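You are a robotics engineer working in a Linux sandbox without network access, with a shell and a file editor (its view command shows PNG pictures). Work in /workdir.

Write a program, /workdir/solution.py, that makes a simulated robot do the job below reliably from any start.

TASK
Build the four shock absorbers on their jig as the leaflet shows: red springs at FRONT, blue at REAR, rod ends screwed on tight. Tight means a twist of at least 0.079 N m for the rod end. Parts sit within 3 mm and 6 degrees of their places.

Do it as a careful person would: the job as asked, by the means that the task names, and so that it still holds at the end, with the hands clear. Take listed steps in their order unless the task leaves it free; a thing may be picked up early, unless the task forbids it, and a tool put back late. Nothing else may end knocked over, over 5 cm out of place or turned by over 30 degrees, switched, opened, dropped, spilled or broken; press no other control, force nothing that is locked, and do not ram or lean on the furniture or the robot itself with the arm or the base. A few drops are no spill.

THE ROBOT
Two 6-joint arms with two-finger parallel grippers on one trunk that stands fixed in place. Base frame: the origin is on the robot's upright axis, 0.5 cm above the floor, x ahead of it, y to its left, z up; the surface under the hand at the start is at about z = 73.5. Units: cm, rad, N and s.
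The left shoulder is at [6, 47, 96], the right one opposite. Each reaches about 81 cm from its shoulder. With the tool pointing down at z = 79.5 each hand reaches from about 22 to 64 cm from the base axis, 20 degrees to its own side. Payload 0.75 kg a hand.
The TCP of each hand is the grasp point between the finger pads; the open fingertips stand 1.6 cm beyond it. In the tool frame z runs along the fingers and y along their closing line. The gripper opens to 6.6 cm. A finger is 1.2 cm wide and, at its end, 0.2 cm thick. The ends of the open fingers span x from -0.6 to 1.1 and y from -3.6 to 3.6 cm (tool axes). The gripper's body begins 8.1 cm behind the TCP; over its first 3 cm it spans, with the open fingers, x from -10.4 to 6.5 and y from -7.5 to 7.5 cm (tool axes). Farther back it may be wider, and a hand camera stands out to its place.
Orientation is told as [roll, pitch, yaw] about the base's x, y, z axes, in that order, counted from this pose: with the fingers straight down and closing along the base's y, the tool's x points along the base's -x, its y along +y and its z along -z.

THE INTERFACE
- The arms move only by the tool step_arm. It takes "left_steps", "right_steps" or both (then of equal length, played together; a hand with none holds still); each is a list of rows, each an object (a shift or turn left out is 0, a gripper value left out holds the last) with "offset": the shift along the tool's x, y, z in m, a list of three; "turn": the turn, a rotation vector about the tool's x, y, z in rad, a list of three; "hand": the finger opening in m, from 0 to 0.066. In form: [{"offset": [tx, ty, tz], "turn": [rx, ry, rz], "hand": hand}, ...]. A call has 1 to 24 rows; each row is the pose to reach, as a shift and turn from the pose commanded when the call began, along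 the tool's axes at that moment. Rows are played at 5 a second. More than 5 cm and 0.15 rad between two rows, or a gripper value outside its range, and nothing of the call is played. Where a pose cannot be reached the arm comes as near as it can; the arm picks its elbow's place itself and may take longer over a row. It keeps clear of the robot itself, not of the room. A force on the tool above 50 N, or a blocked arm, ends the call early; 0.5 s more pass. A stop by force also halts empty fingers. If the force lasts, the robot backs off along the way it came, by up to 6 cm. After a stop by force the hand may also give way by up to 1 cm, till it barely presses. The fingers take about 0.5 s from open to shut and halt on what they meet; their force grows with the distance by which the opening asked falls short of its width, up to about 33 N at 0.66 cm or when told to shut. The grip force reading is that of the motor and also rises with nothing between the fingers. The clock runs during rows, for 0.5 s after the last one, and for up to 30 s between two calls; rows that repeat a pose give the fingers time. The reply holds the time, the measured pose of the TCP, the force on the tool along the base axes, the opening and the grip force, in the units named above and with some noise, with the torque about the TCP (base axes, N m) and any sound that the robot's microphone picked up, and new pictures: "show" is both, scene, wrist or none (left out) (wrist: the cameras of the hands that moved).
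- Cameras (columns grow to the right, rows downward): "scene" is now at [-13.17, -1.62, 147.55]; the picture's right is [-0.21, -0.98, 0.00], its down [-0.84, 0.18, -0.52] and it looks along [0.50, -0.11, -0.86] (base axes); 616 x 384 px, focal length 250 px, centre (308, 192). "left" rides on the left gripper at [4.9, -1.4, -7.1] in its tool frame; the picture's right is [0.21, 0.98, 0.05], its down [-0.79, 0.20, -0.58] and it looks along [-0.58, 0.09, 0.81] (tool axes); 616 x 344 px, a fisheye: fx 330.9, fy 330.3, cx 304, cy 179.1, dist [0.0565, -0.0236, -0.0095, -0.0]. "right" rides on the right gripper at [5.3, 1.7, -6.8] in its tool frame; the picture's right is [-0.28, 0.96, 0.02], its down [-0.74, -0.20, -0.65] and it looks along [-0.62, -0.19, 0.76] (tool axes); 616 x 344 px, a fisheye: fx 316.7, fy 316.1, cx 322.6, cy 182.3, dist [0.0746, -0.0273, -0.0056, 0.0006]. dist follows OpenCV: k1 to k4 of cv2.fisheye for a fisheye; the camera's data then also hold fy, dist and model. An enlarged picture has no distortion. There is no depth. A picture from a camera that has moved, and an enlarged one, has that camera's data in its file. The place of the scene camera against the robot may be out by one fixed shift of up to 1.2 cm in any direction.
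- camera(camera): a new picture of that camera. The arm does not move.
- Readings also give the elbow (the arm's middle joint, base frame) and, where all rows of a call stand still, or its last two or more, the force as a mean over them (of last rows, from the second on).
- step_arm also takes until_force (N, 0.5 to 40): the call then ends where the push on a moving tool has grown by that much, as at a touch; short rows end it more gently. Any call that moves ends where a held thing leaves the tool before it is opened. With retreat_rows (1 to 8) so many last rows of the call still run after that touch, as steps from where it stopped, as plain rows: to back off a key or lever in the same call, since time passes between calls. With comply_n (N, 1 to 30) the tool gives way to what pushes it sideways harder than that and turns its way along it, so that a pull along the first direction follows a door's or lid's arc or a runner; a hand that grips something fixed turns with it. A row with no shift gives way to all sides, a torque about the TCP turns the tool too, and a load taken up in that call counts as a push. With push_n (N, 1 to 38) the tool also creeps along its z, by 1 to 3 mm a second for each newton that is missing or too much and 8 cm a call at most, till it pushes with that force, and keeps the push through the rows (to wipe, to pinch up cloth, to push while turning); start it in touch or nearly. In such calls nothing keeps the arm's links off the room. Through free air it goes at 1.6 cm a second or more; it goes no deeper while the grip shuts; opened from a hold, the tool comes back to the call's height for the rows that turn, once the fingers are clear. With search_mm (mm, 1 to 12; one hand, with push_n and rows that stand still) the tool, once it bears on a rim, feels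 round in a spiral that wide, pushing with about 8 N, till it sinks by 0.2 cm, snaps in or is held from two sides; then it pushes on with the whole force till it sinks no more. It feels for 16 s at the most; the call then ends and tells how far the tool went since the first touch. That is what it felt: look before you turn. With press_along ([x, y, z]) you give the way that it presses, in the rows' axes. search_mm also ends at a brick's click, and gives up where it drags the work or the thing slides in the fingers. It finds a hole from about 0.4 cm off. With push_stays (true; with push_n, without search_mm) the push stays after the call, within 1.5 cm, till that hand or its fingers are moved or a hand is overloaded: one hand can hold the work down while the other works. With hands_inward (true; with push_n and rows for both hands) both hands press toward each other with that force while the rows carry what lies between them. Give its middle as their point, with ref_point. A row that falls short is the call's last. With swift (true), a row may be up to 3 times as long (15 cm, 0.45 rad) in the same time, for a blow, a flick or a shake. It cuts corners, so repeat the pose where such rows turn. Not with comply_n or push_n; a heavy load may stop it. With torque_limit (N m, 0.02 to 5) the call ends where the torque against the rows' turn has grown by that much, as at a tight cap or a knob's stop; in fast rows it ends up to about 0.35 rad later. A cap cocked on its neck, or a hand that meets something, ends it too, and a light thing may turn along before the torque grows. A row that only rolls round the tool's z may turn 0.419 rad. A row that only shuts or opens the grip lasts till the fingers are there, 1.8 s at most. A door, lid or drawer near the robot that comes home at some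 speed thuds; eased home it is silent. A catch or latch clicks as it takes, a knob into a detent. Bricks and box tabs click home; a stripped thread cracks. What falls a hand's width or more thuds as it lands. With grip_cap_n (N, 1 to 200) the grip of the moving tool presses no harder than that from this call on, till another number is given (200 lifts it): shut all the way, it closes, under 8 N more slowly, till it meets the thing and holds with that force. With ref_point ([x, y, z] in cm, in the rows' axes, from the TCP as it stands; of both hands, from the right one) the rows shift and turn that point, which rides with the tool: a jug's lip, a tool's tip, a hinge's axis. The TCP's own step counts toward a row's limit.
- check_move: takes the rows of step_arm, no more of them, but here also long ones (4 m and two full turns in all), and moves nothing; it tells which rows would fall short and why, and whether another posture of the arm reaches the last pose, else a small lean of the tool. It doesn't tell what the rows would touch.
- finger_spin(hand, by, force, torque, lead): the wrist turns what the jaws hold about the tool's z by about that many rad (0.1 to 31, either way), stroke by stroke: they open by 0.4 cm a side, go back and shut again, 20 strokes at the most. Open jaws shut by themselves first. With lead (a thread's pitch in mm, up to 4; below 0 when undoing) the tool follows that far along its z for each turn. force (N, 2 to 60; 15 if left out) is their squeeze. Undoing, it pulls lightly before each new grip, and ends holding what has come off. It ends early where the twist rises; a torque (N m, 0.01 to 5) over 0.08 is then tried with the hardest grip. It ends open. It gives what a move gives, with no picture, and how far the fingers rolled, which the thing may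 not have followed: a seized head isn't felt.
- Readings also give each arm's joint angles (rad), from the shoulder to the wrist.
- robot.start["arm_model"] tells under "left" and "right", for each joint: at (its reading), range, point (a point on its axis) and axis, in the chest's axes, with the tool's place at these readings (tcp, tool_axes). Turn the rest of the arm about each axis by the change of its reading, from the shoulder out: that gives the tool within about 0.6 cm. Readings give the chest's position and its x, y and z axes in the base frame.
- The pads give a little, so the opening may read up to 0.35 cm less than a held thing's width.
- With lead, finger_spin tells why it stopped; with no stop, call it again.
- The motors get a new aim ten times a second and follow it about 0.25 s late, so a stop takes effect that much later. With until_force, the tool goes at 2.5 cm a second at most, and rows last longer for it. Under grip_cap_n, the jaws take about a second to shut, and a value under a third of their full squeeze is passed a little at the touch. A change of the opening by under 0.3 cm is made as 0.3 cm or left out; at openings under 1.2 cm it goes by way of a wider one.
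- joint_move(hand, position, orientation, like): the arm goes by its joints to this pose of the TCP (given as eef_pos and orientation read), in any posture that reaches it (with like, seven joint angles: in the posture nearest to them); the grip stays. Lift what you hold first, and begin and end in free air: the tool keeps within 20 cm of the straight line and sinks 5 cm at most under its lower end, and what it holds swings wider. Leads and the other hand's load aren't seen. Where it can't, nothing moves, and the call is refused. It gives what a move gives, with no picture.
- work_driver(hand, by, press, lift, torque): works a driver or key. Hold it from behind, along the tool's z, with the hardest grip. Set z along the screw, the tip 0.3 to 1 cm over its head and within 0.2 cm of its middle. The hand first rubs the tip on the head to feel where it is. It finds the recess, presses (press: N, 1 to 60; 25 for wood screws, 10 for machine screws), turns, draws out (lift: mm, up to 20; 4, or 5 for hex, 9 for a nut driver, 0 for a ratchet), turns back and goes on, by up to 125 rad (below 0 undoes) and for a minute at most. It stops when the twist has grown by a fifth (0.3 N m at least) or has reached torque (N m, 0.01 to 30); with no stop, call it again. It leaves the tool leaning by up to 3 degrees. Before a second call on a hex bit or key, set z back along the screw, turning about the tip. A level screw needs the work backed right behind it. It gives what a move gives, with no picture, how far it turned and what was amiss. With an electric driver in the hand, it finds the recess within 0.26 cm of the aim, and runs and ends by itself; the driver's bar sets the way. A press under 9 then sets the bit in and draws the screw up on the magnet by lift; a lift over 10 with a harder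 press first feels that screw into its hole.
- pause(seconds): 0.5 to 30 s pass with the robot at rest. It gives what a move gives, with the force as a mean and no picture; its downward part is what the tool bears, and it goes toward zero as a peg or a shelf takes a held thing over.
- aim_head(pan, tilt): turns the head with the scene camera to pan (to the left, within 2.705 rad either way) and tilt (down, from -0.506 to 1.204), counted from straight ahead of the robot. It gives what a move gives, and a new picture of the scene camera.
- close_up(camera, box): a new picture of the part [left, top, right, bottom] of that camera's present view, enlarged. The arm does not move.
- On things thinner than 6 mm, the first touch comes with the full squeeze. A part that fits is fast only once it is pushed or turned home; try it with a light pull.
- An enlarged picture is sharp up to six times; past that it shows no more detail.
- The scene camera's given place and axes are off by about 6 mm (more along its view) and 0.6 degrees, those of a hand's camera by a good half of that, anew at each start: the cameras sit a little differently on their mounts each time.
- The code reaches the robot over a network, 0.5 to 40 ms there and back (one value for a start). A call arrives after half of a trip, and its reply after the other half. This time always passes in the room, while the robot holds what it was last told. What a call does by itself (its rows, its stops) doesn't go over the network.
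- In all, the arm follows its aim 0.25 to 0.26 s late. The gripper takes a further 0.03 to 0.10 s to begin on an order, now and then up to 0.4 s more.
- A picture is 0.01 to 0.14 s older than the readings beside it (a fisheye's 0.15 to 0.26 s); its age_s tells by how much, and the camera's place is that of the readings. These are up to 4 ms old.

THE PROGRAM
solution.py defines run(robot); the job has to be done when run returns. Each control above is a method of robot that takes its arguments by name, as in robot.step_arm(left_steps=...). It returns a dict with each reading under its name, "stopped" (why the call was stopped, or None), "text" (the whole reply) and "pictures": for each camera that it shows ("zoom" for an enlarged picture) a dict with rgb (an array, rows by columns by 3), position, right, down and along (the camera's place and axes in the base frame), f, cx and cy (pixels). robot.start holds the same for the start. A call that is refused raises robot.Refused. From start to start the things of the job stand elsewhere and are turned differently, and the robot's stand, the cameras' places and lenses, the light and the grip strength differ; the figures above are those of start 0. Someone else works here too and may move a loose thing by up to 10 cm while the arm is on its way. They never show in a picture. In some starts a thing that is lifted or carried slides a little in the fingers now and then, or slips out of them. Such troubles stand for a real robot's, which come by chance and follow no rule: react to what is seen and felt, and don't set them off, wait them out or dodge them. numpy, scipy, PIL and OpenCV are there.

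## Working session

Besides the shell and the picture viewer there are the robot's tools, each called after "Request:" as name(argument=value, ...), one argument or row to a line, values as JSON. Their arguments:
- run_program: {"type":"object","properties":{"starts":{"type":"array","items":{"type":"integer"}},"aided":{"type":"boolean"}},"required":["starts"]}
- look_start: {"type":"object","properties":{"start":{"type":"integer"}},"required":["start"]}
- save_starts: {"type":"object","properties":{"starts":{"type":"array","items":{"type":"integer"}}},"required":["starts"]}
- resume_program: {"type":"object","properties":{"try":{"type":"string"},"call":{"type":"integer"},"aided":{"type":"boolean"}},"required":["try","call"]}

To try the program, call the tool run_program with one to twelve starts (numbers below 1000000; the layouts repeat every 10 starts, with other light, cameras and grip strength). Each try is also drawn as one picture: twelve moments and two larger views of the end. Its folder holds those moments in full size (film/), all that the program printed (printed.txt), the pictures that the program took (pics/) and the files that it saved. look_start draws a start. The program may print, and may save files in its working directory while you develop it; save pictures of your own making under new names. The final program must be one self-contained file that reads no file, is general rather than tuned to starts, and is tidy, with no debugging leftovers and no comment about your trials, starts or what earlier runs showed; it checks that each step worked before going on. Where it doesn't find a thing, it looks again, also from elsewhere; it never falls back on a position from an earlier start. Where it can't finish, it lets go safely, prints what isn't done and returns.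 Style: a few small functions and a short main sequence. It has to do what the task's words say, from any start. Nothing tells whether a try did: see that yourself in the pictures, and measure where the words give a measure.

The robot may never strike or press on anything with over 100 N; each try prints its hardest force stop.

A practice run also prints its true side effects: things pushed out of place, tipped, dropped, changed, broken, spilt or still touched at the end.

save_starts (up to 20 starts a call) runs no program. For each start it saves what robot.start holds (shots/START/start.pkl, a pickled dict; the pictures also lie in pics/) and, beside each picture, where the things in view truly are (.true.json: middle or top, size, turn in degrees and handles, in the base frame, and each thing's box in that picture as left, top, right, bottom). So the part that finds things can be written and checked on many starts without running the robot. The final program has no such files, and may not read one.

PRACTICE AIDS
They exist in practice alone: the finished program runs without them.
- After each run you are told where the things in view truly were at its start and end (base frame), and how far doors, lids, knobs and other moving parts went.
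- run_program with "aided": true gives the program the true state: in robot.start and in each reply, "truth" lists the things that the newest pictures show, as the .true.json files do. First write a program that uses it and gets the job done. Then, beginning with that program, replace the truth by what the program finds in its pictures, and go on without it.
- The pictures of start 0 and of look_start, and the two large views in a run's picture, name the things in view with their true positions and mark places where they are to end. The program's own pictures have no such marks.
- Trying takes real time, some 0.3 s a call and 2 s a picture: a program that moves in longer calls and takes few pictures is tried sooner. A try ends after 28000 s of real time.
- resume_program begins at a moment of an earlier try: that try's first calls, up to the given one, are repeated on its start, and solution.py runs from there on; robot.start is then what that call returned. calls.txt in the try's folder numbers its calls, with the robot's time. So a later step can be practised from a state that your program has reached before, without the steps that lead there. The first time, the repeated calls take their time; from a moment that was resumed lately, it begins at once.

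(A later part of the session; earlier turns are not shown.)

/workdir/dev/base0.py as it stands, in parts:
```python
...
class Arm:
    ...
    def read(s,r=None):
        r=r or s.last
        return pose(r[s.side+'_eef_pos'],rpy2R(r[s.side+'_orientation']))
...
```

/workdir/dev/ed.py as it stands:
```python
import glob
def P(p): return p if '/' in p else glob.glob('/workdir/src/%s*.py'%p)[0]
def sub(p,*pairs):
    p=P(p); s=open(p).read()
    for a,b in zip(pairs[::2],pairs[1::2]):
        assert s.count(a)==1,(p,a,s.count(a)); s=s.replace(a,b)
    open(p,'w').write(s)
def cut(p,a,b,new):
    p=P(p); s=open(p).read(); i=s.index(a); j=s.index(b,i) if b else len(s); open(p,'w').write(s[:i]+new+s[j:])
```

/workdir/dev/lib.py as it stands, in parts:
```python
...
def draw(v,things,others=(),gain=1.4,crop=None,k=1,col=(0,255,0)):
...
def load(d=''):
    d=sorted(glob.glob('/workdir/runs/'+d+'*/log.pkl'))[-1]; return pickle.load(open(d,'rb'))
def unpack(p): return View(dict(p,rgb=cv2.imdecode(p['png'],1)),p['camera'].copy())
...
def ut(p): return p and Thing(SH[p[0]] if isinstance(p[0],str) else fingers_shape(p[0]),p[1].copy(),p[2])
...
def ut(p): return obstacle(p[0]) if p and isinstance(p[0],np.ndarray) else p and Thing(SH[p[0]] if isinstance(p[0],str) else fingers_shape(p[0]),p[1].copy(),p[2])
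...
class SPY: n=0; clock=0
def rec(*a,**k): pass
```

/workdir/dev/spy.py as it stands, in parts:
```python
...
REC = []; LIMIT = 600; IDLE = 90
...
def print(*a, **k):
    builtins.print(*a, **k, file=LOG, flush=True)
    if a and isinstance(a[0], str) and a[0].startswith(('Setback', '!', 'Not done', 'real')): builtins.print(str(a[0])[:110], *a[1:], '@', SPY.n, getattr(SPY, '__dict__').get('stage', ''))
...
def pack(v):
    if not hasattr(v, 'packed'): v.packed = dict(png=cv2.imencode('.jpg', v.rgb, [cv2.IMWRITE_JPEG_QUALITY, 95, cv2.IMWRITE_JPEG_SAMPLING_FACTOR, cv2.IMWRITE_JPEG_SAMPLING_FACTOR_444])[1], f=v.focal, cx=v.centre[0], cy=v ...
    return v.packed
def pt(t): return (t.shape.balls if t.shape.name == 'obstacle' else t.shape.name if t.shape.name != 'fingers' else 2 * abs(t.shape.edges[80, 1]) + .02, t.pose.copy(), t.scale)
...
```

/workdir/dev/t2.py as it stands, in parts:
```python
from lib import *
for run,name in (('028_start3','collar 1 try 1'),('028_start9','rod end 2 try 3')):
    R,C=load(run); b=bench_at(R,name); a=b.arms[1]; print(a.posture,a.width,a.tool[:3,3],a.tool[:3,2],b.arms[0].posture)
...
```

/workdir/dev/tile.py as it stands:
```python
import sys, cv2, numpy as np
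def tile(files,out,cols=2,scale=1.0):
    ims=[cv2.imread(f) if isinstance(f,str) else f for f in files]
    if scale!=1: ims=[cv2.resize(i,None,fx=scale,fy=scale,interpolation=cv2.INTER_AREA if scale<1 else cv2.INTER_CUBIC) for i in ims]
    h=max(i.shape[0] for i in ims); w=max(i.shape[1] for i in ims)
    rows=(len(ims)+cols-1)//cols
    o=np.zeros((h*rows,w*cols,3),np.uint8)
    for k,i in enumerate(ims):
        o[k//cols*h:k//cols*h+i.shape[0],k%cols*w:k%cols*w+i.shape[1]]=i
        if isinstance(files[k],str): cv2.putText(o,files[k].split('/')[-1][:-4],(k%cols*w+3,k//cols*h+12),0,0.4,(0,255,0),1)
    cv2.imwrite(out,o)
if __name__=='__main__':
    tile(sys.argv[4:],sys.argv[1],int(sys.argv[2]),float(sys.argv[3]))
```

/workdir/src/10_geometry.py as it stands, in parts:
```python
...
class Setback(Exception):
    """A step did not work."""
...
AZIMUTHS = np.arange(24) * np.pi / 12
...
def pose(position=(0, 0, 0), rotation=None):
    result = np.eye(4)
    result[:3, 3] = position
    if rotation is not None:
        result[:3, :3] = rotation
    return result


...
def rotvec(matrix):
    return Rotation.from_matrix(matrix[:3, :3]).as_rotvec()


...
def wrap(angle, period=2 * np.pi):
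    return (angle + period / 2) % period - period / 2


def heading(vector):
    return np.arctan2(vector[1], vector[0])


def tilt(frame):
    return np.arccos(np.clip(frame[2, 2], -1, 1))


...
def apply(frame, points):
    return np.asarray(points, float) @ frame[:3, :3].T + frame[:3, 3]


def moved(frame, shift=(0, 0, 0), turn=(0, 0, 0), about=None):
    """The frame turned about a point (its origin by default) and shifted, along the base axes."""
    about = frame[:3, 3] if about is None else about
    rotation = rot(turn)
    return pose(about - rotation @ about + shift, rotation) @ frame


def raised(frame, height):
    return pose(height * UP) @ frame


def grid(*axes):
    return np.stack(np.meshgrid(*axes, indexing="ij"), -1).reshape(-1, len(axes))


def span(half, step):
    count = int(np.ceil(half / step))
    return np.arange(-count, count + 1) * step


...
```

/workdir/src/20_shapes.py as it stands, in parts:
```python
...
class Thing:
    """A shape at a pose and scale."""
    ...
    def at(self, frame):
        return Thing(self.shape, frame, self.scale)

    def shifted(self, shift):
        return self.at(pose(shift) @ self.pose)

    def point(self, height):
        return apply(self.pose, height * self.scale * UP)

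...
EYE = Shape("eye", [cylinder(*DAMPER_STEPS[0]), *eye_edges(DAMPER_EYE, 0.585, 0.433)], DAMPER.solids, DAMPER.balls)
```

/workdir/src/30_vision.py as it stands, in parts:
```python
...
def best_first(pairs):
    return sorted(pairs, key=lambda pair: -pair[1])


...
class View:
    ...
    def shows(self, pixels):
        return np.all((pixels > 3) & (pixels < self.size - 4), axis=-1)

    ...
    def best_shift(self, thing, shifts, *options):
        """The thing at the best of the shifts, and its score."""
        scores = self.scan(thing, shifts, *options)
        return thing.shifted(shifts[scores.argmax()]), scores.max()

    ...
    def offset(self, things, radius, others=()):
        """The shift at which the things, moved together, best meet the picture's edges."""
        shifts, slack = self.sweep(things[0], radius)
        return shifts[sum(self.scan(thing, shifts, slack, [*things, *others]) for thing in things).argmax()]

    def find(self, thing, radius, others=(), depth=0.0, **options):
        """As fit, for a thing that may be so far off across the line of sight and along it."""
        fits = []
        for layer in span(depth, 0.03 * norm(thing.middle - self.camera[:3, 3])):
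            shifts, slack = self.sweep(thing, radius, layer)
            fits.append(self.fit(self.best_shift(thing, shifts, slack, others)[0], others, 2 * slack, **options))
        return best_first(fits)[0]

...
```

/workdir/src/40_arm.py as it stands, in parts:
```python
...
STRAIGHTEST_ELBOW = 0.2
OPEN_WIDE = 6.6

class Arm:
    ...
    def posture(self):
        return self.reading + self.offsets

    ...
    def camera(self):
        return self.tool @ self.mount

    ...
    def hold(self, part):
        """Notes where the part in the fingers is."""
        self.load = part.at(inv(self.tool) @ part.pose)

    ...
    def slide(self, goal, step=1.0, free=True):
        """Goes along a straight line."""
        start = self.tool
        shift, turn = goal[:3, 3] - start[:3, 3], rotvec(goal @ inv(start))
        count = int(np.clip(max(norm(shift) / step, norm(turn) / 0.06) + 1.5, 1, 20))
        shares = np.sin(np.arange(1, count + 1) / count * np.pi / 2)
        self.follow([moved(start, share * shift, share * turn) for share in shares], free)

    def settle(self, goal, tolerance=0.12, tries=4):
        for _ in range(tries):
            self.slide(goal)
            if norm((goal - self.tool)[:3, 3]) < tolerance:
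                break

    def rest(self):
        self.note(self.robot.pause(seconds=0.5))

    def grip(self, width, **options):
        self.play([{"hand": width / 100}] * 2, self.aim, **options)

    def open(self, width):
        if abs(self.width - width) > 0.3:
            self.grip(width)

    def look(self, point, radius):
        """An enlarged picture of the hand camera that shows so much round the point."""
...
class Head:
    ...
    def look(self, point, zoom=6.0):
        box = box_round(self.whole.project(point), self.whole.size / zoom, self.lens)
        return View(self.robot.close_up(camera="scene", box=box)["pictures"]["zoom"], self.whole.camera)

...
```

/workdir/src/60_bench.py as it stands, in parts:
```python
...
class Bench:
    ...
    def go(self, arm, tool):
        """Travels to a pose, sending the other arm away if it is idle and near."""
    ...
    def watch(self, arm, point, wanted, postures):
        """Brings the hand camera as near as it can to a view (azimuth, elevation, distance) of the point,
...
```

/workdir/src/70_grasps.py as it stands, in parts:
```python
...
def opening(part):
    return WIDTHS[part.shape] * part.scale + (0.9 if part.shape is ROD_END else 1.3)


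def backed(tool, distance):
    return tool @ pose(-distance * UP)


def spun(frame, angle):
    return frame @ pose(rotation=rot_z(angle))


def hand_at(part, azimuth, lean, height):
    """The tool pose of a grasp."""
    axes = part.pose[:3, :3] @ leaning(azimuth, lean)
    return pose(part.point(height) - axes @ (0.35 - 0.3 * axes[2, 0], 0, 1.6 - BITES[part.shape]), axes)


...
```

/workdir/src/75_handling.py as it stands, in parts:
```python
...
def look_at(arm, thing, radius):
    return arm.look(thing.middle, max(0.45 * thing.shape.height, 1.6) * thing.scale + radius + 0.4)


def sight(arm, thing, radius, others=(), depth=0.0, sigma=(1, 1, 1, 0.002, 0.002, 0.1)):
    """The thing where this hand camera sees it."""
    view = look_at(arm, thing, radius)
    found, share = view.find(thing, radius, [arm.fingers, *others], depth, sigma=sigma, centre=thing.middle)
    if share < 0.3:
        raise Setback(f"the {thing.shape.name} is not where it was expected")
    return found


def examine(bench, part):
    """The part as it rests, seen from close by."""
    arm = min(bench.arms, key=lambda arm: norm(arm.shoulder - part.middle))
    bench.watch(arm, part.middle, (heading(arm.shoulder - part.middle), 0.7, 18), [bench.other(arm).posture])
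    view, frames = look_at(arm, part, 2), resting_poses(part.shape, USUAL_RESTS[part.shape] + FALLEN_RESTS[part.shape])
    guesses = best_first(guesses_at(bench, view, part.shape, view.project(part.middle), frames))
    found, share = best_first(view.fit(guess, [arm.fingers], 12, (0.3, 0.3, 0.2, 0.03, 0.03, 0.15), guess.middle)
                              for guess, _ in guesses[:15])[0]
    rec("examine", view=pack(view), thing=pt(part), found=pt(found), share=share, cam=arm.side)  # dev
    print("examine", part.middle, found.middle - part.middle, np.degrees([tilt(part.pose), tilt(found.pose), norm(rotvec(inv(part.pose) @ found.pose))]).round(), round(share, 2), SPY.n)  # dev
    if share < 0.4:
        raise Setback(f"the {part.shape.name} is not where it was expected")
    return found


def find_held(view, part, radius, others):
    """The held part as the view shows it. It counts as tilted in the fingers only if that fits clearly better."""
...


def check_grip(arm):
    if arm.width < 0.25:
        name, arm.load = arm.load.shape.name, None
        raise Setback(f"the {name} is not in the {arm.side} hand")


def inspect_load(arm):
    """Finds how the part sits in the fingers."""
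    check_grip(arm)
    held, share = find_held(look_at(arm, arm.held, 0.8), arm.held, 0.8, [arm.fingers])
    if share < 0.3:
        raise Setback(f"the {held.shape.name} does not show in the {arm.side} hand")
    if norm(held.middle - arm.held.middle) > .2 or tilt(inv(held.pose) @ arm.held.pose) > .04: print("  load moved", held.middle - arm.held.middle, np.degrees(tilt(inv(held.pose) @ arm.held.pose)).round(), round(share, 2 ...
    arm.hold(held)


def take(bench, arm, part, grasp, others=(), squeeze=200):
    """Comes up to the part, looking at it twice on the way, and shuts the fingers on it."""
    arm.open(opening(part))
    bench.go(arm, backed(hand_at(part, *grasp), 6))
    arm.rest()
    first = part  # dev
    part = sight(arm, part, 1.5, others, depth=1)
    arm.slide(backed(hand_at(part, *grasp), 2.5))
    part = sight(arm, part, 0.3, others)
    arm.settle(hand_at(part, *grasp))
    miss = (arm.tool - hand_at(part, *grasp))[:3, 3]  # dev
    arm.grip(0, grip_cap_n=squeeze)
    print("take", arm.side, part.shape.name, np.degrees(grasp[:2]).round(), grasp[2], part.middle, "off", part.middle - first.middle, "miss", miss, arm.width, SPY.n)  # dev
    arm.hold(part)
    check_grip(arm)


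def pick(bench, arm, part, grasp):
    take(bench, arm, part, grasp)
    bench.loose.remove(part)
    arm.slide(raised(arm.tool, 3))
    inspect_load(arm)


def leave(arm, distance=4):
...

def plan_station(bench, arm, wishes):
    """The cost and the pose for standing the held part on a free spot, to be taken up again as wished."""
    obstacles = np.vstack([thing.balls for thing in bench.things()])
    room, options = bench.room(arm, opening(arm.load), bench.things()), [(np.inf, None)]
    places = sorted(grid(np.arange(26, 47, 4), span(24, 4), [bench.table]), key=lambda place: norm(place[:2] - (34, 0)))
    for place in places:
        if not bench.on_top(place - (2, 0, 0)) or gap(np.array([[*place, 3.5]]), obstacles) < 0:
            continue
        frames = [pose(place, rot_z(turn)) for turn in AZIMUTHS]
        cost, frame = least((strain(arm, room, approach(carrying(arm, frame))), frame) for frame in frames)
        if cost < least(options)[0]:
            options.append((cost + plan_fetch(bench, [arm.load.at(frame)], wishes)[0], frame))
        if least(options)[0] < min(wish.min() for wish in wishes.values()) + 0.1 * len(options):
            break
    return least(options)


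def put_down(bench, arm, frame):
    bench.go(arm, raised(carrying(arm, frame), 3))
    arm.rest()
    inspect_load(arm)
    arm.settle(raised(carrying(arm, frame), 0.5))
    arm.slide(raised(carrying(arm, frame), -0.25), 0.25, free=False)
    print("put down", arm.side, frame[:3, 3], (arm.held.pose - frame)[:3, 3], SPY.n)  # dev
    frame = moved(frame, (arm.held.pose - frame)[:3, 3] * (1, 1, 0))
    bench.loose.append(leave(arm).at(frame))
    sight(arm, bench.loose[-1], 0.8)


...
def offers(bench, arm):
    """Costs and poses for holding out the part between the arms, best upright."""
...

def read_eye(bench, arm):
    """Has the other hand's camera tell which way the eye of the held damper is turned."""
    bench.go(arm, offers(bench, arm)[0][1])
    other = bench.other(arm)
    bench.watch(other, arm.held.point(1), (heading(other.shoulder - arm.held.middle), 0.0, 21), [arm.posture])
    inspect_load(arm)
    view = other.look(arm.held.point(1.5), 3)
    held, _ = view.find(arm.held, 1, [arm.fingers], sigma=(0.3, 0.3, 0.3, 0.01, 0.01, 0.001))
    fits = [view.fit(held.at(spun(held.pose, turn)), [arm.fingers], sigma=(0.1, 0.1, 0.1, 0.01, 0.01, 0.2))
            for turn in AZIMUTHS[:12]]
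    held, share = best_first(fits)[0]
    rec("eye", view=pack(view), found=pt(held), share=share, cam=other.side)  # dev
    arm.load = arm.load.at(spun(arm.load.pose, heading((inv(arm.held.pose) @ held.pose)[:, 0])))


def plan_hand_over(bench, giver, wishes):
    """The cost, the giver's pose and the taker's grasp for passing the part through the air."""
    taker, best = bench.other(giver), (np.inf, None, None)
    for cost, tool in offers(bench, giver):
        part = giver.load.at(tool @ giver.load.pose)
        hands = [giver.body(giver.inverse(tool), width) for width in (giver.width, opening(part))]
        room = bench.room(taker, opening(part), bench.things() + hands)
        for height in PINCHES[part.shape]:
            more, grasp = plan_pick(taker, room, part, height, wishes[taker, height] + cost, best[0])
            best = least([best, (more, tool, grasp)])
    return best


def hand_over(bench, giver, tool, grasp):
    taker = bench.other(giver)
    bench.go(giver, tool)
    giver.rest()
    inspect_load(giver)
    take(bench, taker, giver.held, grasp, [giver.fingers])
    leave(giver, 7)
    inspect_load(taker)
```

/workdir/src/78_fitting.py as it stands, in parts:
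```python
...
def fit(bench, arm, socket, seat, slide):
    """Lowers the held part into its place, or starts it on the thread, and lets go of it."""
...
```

View /workdir/dev/a.png

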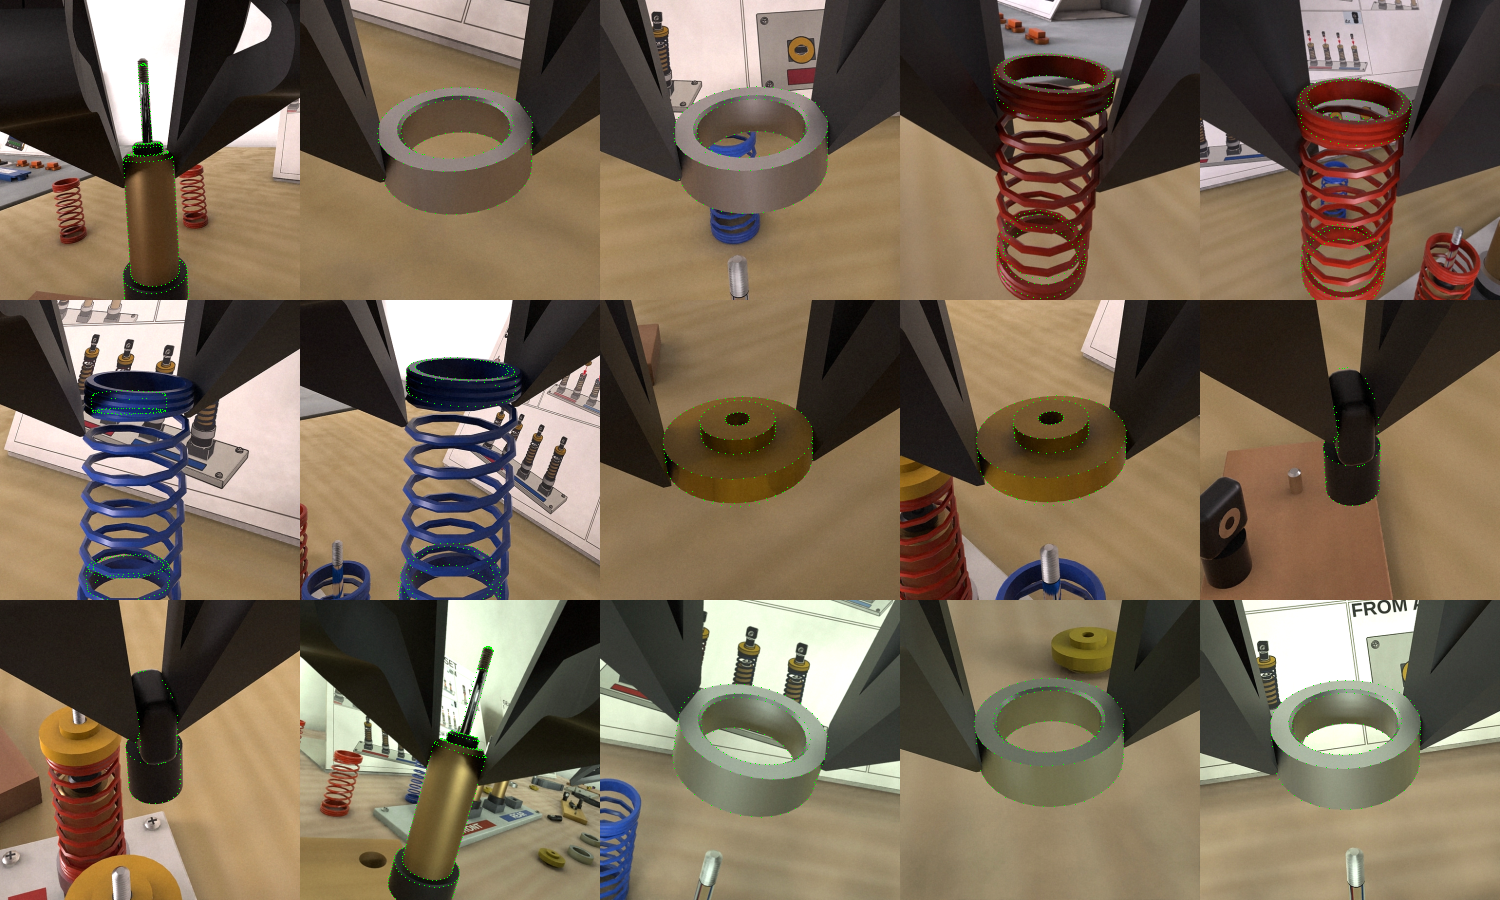

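```bash
cd /workdir/dev && timeout 550 python3 - <<'EOF'
exec(open('lib.py').read())
ims=[]
for s in '59':
    R,C=load('028_start'+s)
    for r in R:
        if r['tag']=='find' and r['radius']==.8 and len(r['others'])==1 and 'centre' in r['o'] and r['o']['sigma'][0]<.5 and 'spring' in r['thing'][0]:
            v=unpack(r['view']); p=ut(r['thing']); hand=[ut(r['others'][0])]; T=hand[0].pose
            held,share=find_held(v,p,.8,hand); t1=time.time()
            shifts = grid(span(1.2, 0.1), span(.1,.1), span(1.2, 0.1)) @ T[:3, :3].T
            side=np.cross(T[:3,1],p.pose[:3,2])
            swung=[p.at(moved(p.pose,turn=a*T[:3,1]+b*side,about=p.middle)) for a in span(.2,.04) for b in span(.08,.04)]
            G=best_first(v.best_shift(q,shifts,3,hand) for q in swung)[:12]
            F=[v.fit(q,hand,6,(.2,.2,.2,.04,.04,.01),q.middle) for q,_ in G]
            slid,better=best_first(F)[0]
            f=lambda q:((T[:3,:3].T@(q.point(0)-p.point(0))).round(2),np.degrees([rotvec(q.pose@inv(p.pose))@a for a in (T[:3,1],side)]).round())
            print(s,r['call'],round(share,2),*f(held),'|',round(better,2),*f(slid),np.argmax([x[1] for x in F]),round(time.time()-t1,2))
            if share<.55: ims.append(draw(v,[slid],hand,k=370/v.size.max())[::-1,::-1])
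tile(ims[:8],'a.png',4)
EOF
```

```text
5 472 0.66 [-0.03 -0.11 -0.01] [ 0. -0.] | 0.67 [-0.03 -0.11 -0.01] [ 0. -0.] 5 0.4
5 479 0.67 [ 0. -0. -0.] [ 0. -0.] | 0.67 [ 0.01 -0.01  0.  ] [ 0. -0.] 2 0.4
5 579 0.43 [ 0.21 -0.01 -0.34] [-1.  0.] | 0.65 [ 0.36 -0.08 -0.46] [-0. -0.] 0 0.43
5 587 0.42 [ 0.26 -0.04  0.26] [ 0. -0.] | 0.64 [ 0.24 -0.07  0.25] [-1. -0.] 0 0.4
5 611 0.66 [-0.05  0.    0.05] [-0. -0.] | 0.67 [-0.   -0.02 -0.  ] [ 0. -0.] 3 0.43
5 620 0.65 [-0.  0.  0.] [-0. -0.] | 0.67 [ 0.03 -0.02 -0.03] [ 0. -0.] 3 0.42
5 653 0.29 [-0.96  0.66  0.35] [1. 6.] | 0.39 [-0.83  0.48  0.65] [11.  6.] 5 0.5
5 660 0.45 [ 0.56  0.22 -0.22] [-3.  3.] | 0.39 [0.51 0.11 0.71] [9. 2.] 11 0.44
9 496 0.69 [-0.01  0.   -0.04] [-0. -0.] | 0.69 [-0.01  0.   -0.04] [-0. -0.] 0 0.45
9 504 0.67 [ 0. -0.  0.] [-0. -0.] | 0.68 [-0.   -0.01  0.  ] [-0. -0.] 0 0.44
9 528 0.62 [ 0.   -0.07  0.02] [0. 0.] | 0.61 [ 0.   -0.07  0.02] [0. 0.] 0 0.45
9 534 0.6 [ 0. -0. -0.] [0. 0.] | 0.61 [ 0.01 -0.   -0.  ] [0. 0.] 0 0.45
9 559 0.66 [-0.09 -0.06 -0.05] [0. 0.] | 0.66 [-0.09 -0.06 -0.05] [0. 0.] 7 0.46
9 568 0.62 [ 0.06  0.   -0.04] [ 0. -0.] | 0.63 [ 0.07  0.   -0.04] [ 0. -0.] 0 0.42
9 612 0.38 [-0.2  -0.03 -0.8 ] [-2. -1.] | 0.57 [ 0.07 -0.04 -1.03] [-0. -1.] 7 0.4
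9 616 0.37 [-0.26  0.   -0.59] [-1.  0.] | 0.55 [ 0.13  0.   -0.93] [1. 1.] 1 0.37
9 636 0.48 [-0.05 -0.09 -0.27] [0. 0.] | 0.67 [ 0.12 -0.06 -0.42] [1. 0.] 1 0.41
9 643 0.45 [ 0.01 -0.   -0.  ] [-0. -0.] | 0.66 [ 0.18  0.03 -0.15] [ 1. -0.] 0 0.36
```

View /workdir/dev/a.png

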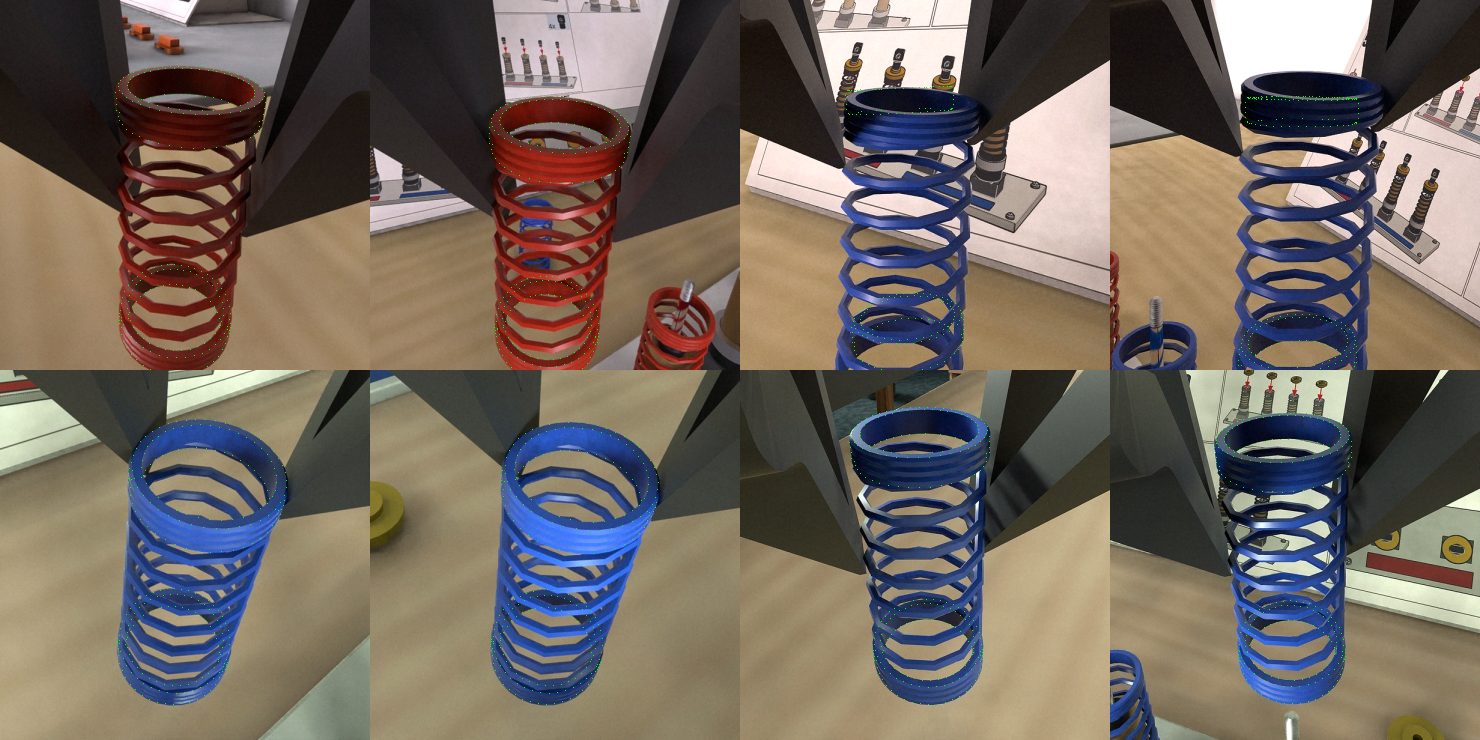

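```bash
cd /workdir/dev && python3 - <<'EOF'
from ed import *
cut('75','def sight(','def examine(','''def expect(found, share):
    if share < FAIRLY:
        raise Setback(f"the {found.shape.name} is not where it was expected")
    return found


def sight(arm, thing, radius, others=()):
    """The thing where this hand camera sees it."""
    return expect(*look_at(arm, thing, radius).find(thing, radius, [arm.fingers, *others], 0.6 * radius,
                                                    sigma=(1, 1, 1, 0.002, 0.002, 0.1), centre=thing.middle))


''')
sub('75','''    if share < 0.4:
        raise Setback(f"the {part.shape.name} is not where it was expected")
    return found
''','''    return expect(found, share)
''')
cut('75','def check_grip(','def plan_station(','''def check_grip(arm):
    if arm.width < SHUT:
        name, arm.load = arm.load.shape.name, None
        raise Setback(f"the {name} is not in the {arm.side} hand")


def find_between(view, part, fingers):
    """The held part wherever it has slid or swung to between the fingers, and how well it shows."""
    axes, across = fingers.pose[:3, :3], span(0.8 + 0.2 * part.shape.height, 0.1)
    part = part.shifted(axes[:, 1] * (axes[:, 1] @ (fingers.point(0) - part.middle)))
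    guesses = [view.best_shift(part.at(moved(part.pose, turn=angle * abs(angle) * axes[:, 1], about=part.middle)),
                               grid(across, [0], across) @ axes.T, 3, [fingers]) for angle in span(1.2, 0.09)]
    held, share = find_held(view, guesses[len(guesses) // 2][0], 0.2, [fingers])
    swung, better = best_first(find_held(view, guess, 0.2, [fingers]) for guess, _ in best_first(guesses)[:4])[0]
    return (swung, better) if better > share + 0.05 + 0.12 / part.shape.height else (held, share)


def inspect_load(arm):
    """Finds how the part sits in the fingers."""
    check_grip(arm)
    held, share = find_between(look_at(arm, arm.held, 0.8), arm.held, arm.fingers)
    rec("load", view=REC[-1]["view"], thing=pt(arm.held), found=pt(held), share=share, cam=arm.side, others=[pt(arm.fingers)])  # dev
    if norm(held.middle - arm.held.middle) > .2 or tilt(inv(held.pose) @ arm.held.pose) > .04 or share < .5: print("  load moved", held.middle - arm.held.middle, np.degrees(tilt(inv(held.pose) @ arm.held.pose)).round(), round(share, 2), SPY.n)  # dev
    if share > FAINTLY:
        arm.hold(held)


def come_up(bench, arm, thing, tool, others=()):
    """Brings the hand to a pose by the thing, looking at the thing on the way. Returns the thing as it was seen."""
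    hand = inv(thing.pose) @ tool
    bench.go(arm, backed(tool, 6))
    arm.rest()
    thing = sight(arm, thing, 1.6, others)
    for distance in (2.5, 1.5, 1):
        arm.slide(backed(thing.pose @ hand, distance))
        before, thing = thing, sight(arm, thing, 0.8, others)
        if norm(thing.middle - before.middle) < 0.25:
            break
        print("  sight moved", thing.middle - before.middle, SPY.n)  # dev
    arm.settle(thing.pose @ hand)
    return thing


def take(bench, arm, part, grasp, others=()):
    arm.open(opening(part))
    first = part  # dev
    part = come_up(bench, arm, part, hand_at(part, *grasp), others)
    miss = (arm.tool - hand_at(part, *grasp))[:3, 3]  # dev
    arm.grip(0, grip_cap_n=200)
    print("take", arm.side, part.shape.name, np.degrees(grasp[:2]).round(), grasp[2], part.middle, "off", part.middle - first.middle, "miss", miss, arm.width, "q2 %.2f" % arm.posture[2], SPY.n)  # dev
    arm.hold(part)
    check_grip(arm)


def pick(bench, arm, part, grasp):
    take(bench, arm, part, grasp)
    bench.loose.remove(part)
    arm.slide(raised(arm.tool, 3))
    inspect_load(arm)


def leave(arm, part, distance=4):
    """Lets go of the part and backs away from it."""
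    arm.load = None
    arm.grip(opening(part))
    arm.slide(backed(arm.tool, distance), 1.5)


''')
sub('75','''    frame = moved(frame, (arm.held.pose - frame)[:3, 3] * (1, 1, 0))
    bench.loose.append(leave(arm).at(frame))
    sight(arm, bench.loose[-1], 0.8)
''','''    part = arm.load.at(moved(frame, (arm.held.pose - frame)[:3, 3] * (1, 1, 0)))
    leave(arm, part)
    sight(arm, part, 0.8)
    bench.loose.append(part)
''','leave(giver, 7)','leave(giver, giver.load, 7)')
cut('75','def read_eye(','def plan_hand_over(','''def watch_load(view, arm, shift, others=()):
    """The held part, how well it shows and the fingers, in a view of the other hand's camera."""
    shift = shift + view.offset([arm.held.shifted(shift), arm.fingers.shifted(shift)], 1.5, others)
    fingers = arm.fingers.shifted(shift)
    return *find_held(view, arm.held.shifted(shift), 0.4, [fingers, *others]), fingers


def sight_eye(arm, camera):
    """Has the other hand's camera tell which way the eye of the held damper is turned."""
    view = camera.look(arm.held.point(1.5), 3.2)
    held, _, fingers = watch_load(view, arm, np.zeros(3))
    eyes = [Thing(EYE, spun(held.pose, turn), held.scale) for turn in AZIMUTHS[:12]]
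    eye, share = best_first(view.fit(eye, [fingers], 4, (0.1, 0.1, 0.1, 0.01, 0.01, 0.15), eye.point(1)) for eye in eyes)[0]
    turn = wrap(heading((inv(held.pose) @ eye.pose)[:, 0]), np.pi)
    rec("eye", view=pack(view), found=pt(eye), share=share, cam=camera.side)  # dev
    print("  eye", np.degrees(turn).round(), round(share, 2), SPY.n)  # dev
    if share > FAINTLY:
        arm.load = arm.load.at(spun(arm.load.pose, turn))


def read_eye(bench, arm):
    """Shows the held damper's eye to the other hand."""
    other, choices = bench.other(arm), offers(bench, arm)
    if choices:
        bench.go(arm, choices[0][1])
    bench.watch(other, arm.held.point(1), (heading(other.shoulder - arm.held.middle), 0.0, 21), [arm.posture])
    inspect_load(arm)
    sight_eye(arm, other)


''')
sub('40','OPEN_WIDE = 6.6','OPEN_WIDE, SHUT = 6.6, 0.1')
EOF
timeout 550 python3 - <<'EOF'
exec(open('lib.py').read())
ims=[]
for s in '0359':
    R,C=load('028_start'+s)
    print(s,'min widths',sorted({round(c[3][k+'_width'],2) for c in C for k in ('left','right') if k+'_width' in c[3]})[:8])
    for r in R:
        if r['tag']=='find' and r['radius']==.8 and len(r['others'])==1 and 'centre' in r['o'] and r['o']['sigma'][0]<.5:
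            v=unpack(r['view']); p=ut(r['thing']); hand=[ut(r['others'][0])]; T=hand[0].pose
            held,share=find_held(v,p,.8,hand); t1=time.time()
            slid,better=find_between(v,p,hand[0])
            if better<.6 or better<share-.02: print(s,r['call'],p.shape.name,round(share,2),'|',round(better,2),(T[:3,:3].T@(slid.middle-p.middle)).round(2),np.degrees(tilt(inv(p.pose)@slid.pose)).round(),round(time.time()-t1,2))
EOF
```

```text
0 min widths [0.23, 1.81, 3.21, 3.31, 6.59]
3 min widths [1.69, 1.71, 1.73, 3.13, 3.19, 3.93, 4.72, 5.54]
5 min widths [0.57, 0.59, 1.84, 1.86, 2.27, 2.43, 2.46, 2.51]
5 587 red spring 0.42 | 0.45 [ 0.17 -0.03  0.35] 2.0 0.34
5 653 blue spring 0.29 | 0.3 [-1.7  -0.01  2.15] 0.0 0.38
5 660 blue spring 0.45 | 0.33 [-0.08 -0.13  0.83] 5.0 0.35
5 857 rod end 0.5 | 0.56 [ 0.18  0.08 -0.35] 4.0 0.25
5 865 rod end 0.42 | 0.44 [ 0.03 -0.04 -0.04] 0.0 0.25
9 min widths [0.0, 0.58, 0.61, 0.64, 0.7, 0.81, 1.33, 1.45]
9 240 damper 0.66 | 0.63 [-0.11  0.09  0.06] 2.0 0.75
9 612 blue spring 0.38 | 0.44 [ 0.02  0.04 -1.02] 3.0 0.39
9 616 blue spring 0.37 | 0.4 [ 0.02 -0.06 -0.86] 0.0 0.41
9 861 rod end 0.48 | 0.48 [0.04 0.02 0.07] 0.0 0.29
9 867 rod end 0.5 | 0.5 [-0.  0. -0.] 0.0 0.3
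9 978 rod end 0.52 | 0.51 [-0.06  0.01  0.04] 0.0 0.26
9 987 rod end 0.52 | 0.56 [ 0.11  0.07 -0.32] 0.0 0.25
```

```bash
cd /workdir/dev && ./lg 028_start5 "blue spring 3 try 0" 16 | cut -c1-160; timeout 550 python3 - <<'EOF'
exec(open('lib.py').read())
ims=[]
R,C=load('028_start5')
for r in R:
    if r['tag']=='find' and r['call'] in (653,660,587):
        v=unpack(r['view']); p=ut(r['thing']); hand=[ut(r['others'][0])]; T=hand[0].pose
        p=p.shifted(T[:3,1]*(T[:3,1]@(T[:3,3]-p.middle)))
        shifts = grid(span(1.5, 0.1), span(.3,.1), span(1.5, 0.1)) @ T[:3, :3].T
        side=np.cross(T[:3,1],p.pose[:3,2])
        swung=[p.at(moved(p.pose,turn=a*T[:3,1]+b*side,about=p.middle)) for a in span(.3,.05) for b in span(.15,.05)]
        G=best_first(v.best_shift(q,shifts,3,hand) for q in swung)[:30]
        F=[v.fit(q,hand,6,(.2,.2,.2,.04,.04,.01),q.middle) for q,_ in G]
        for q,sh in best_first(F)[:3]: print(r['call'],round(sh,2),apply(inv(T),q.point(5.3)),(inv(T)@q.pose)[:3,2],'prior',apply(inv(T),p.point(5.3)),(inv(T)@p.pose)[:3,2],'up',T[2,:3])
        ims.append(draw(v,[best_first(F)[0][0],hand[0]],hand,k=500/v.size.max())[::-1,::-1])
tile(ims[:8],'a.png',3)
EOF
```

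```text
-- blue spring 3 try 0 call 636 t 670
fetch blue spring 0.43
take right blue spring [225. 43.] 5.3 [63.69 -3.14 76.21] off [0.18 0.34 -0.28] miss [-0.02 0.07 0.13] 2.59 651
 load moved [0.51 0.94 0.37] 7.0 0.32 653
 plan right 3 0.03 1.03
-- ready blue spring 3 call 653 t 695
 load moved [-0.45 -0.72 -0.24] 4.0 0.41 660
 r [0.14 0.62 1.7] 0.0 [1. 1.] l [-0.05 -0.66 1.44] 0.58 [0. -0.] => [-0.18 -0.58 1.44] 663
 r [0.05 0.28 0.03] 0.39 [0. 0.] l [-0.2 0.07 -0.41] 0.49 [0. 1.] => [-0.16 0.05 -0.37] 668
 r [0.59 0.5 1.01] 0.47 [0. 1.] l [0.17 -0.1 0.87] 0.63 [0. 1.] => [0.1 -0.04 0.9] 671
 peck [-0.05 0.07 -0.89]
 r [-0.09 0.03 -0.97] 0.47 [0. -0.] l [-0.6 0.34 -0.91] 0.51 [0. -0.] => [-0.1 0.03 -0.99] 674
 down 0 [0.15 0.04 0.22]
seat blue spring 3 [0.08 -0.01 0.01] 0.67 678
-- cup 1 try 0 call 678 t 721
fetch cup 0.06
587 0.64 [ 0.311  0.006 -0.9  ] [-0.402  0.002 -0.916] prior [-0.033 -0.012 -1.105] [-0.422 -0.005 -0.906] up [-0.424 -0.006 -0.906]
587 0.64 [ 0.311  0.006 -0.9  ] [-0.402  0.002 -0.916] prior [-0.033 -0.012 -1.105] [-0.422 -0.005 -0.906] up [-0.424 -0.006 -0.906]
587 0.38 [ 0.351  0.008 -0.864] [-0.327 -0.02  -0.945] prior [-0.033 -0.012 -1.105] [-0.422 -0.005 -0.906] up [-0.424 -0.006 -0.906]
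653 0.44 [-0.351  0.173 -0.219] [-0.731 -0.073 -0.679] prior [0.702 0.007 0.977] [-0.683  0.003 -0.73 ] up [-0.681  0.008 -0.732]
653 0.42 [-0.856  0.203  0.346] [-0.736 -0.066 -0.674] prior [0.702 0.007 0.977] [-0.683  0.003 -0.73 ] up [-0.681  0.008 -0.732]
653 0.41 [-0.245 -0.128  1.754] [-0.814 -0.168 -0.556] prior [0.702 0.007 0.977] [-0.683  0.003 -0.73 ] up [-0.681  0.008 -0.732]
660 0.4 [-0.4   -0.03   2.931] [-0.811 -0.138 -0.569] prior [-0.341 -0.271  1.476] [-0.707 -0.115 -0.697] up [-0.708 -0.113 -0.698]
660 0.35 [-0.814 -0.354  2.648] [-0.841 -0.149 -0.52 ] prior [-0.341 -0.271  1.476] [-0.707 -0.115 -0.697] up [-0.708 -0.113 -0.698]
660 0.35 [-0.893 -0.28   2.776] [-0.85  -0.142 -0.507] prior [-0.341 -0.271  1.476] [-0.707 -0.115 -0.697] up [-0.708 -0.113 -0.698]
```

View /workdir/dev/a.png

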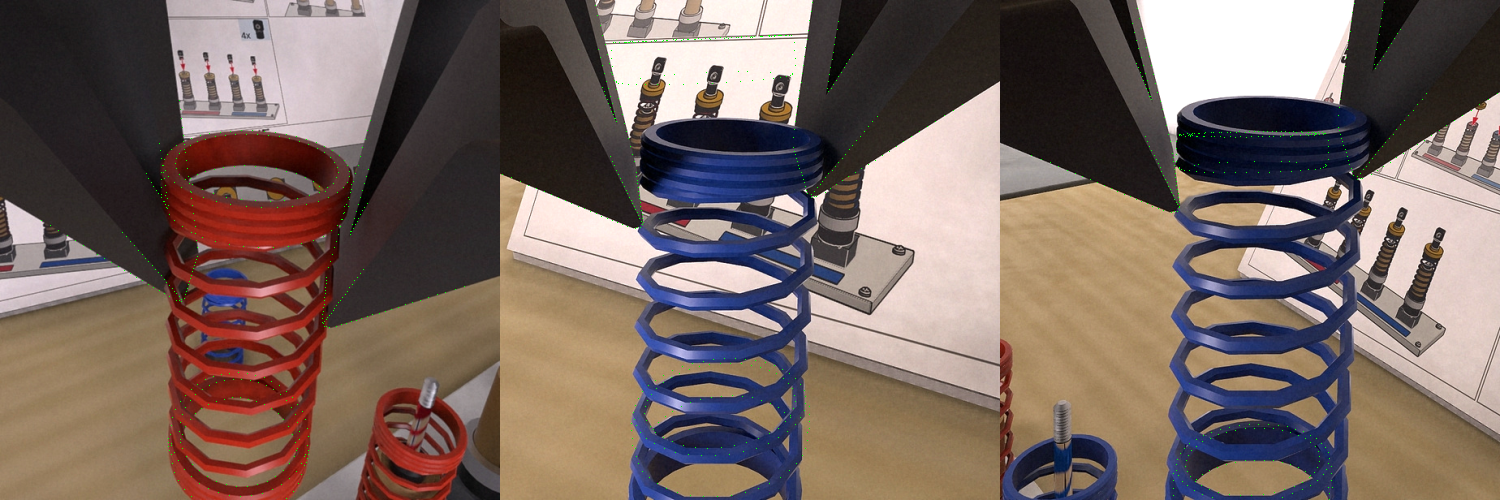

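```bash
cd /workdir/dev && timeout 250 python3 - <<'EOF'
exec(open('lib.py').read())
ims=[]
R,C=load('028_start5')
for r in R:
    if r['tag']=='find' and 640<r['call']<=653:
        v=unpack(r['view']); p=ut(r['thing'] if r['call']==653 else r['found']); hand=[ut(r['others'][0])]
        print(r['call'],r['share'])
        ims.append(draw(v,[p],hand,k=500/v.size.max(),gain=2)[::-1,::-1])
tile(ims[:3],'a.png',3)
EOF
```

```text
644 0.7038758908055728
646 0.6830445541027088
653 0.224065807223899
```

View /workdir/dev/a.png

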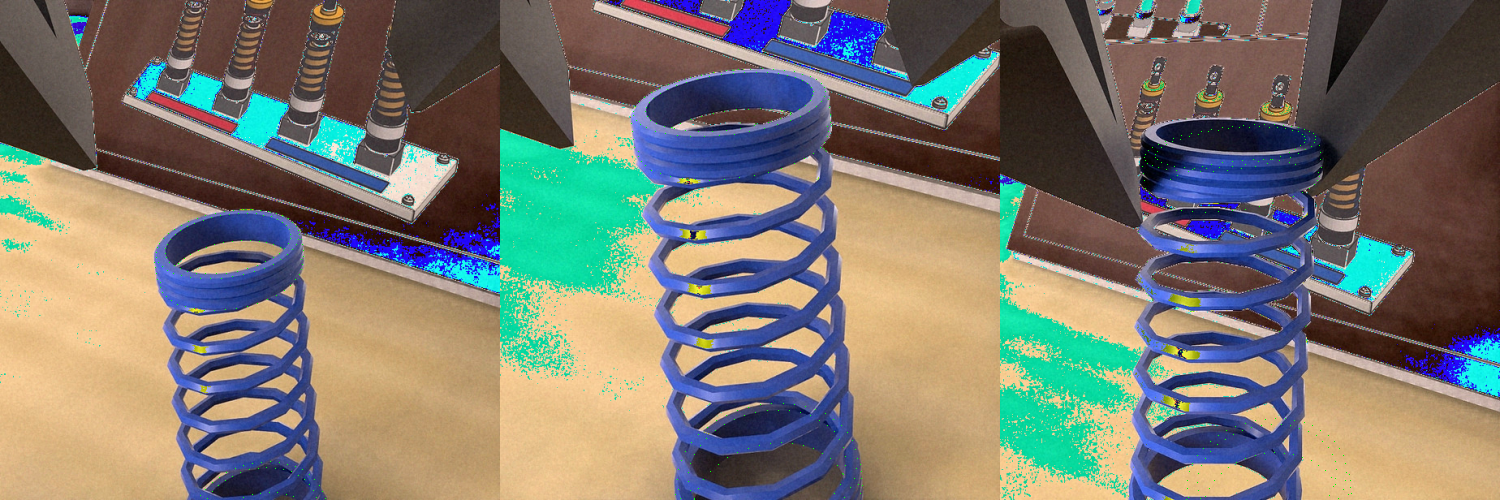

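```bash
cd /workdir/dev && python3 - <<'EOF'
from ed import *
cut('75','def find_between(','def inspect_load(','''def find_between(view, part, fingers):
    """The held part wherever it has slid or swung to between the fingers, and how well it shows."""
    axes, pinch = fingers.pose[:3, :3], apply(fingers.pose, (0.35, 0, 1.1))
    hinges = np.array([axes[:, 1], np.cross(axes[:, 1], part.pose[:3, 2])])
    part = part.shifted(axes[:, 1] * (axes[:, 1] @ part.pose[:3, :2] @ apply(inv(part.pose), pinch)[:2]))

    def fits(reach, swings, leans, play):
        shifts = grid(span(reach, 0.1), [0], span(reach, 0.1)) @ axes.T
        guesses = best_first(view.best_shift(part.at(moved(part.pose, turn=turn, about=pinch)), shifts, 4, [fingers])
                             for turn in grid(swings, leans) @ hinges)
        return [view.fit(guess, [fingers], 8, (0.2, 0.2, 0.2, play, play, 0.01), pinch) for guess, _ in guesses[:8]]

    def merit(fit):
        change = fit[0].pose @ inv(part.pose)
        return (fit[1] - 0.08 * norm(apply(change, pinch) - pinch)
                - min(4 * norm(rotvec(change)), 0.12) / part.shape.height - 0.1 * norm(rotvec(change)))

    far = 0.8 + 0.2 * part.shape.height
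    return max(fits(0.3, [0], [0], 0.0005) + fits(far, [0], [0], 0.0005)
               + fits(0.4, span(0.2, 0.05), span(0.1, 0.05), 0.04) + fits(far, np.sinh(span(3, 0.25)) / 7, [0], 0.04), key=merit)


''')
EOF
timeout 550 python3 - <<'EOF'
exec(open('lib.py').read())
for s in '0359':
    R,C=load('028_start'+s)
    for r in R:
        if r['tag']=='find' and r['radius']==.8 and len(r['others'])==1 and 'centre' in r['o'] and r['o']['sigma'][0]<.5:
            v=unpack(r['view']); p=ut(r['thing']); hand=[ut(r['others'][0])]; T=hand[0].pose
            held,share=find_held(v,p,.8,hand); t1=time.time()
            slid,better=find_between(v,p,hand[0])
            if better<.6 or better<share-.02 or tilt(inv(held.pose)@slid.pose)>.03: print(s,r['call'],p.shape.name,round(share,2),'|',round(better,2),(T[:3,:3].T@(slid.middle-p.middle)).round(2),np.degrees(tilt(inv(p.pose)@slid.pose)).round(),round(time.time()-t1,2))
EOF
```

```text
5 214 damper 0.52 | 0.77 [ 0.07  0.11 -0.19] 3.0 0.99
5 653 blue spring 0.29 | 0.43 [-0.22  0.39 -0.04] 9.0 0.39
5 660 blue spring 0.45 | 0.35 [ 0.37 -0.04 -0.06] 11.0 0.42
5 857 rod end 0.5 | 0.58 [ 0.18  0.07 -0.35] 4.0 0.31
5 865 rod end 0.42 | 0.51 [ 0.   -0.01  0.02] 0.0 0.31
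9 612 blue spring 0.38 | 0.56 [ 0.08  0.04 -1.03] 1.0 0.47
9 616 blue spring 0.37 | 0.54 [ 0.09 -0.03 -0.92] 1.0 0.47
9 861 rod end 0.48 | 0.57 [0.02 0.01 0.11] 1.0 0.33
9 867 rod end 0.5 | 0.5 [-0.    0.   -0.01] 0.0 0.33
9 978 rod end 0.52 | 0.54 [-0.05  0.02  0.03] 0.0 0.33
9 987 rod end 0.52 | 0.57 [ 0.14  0.07 -0.35] 3.0 0.33
```

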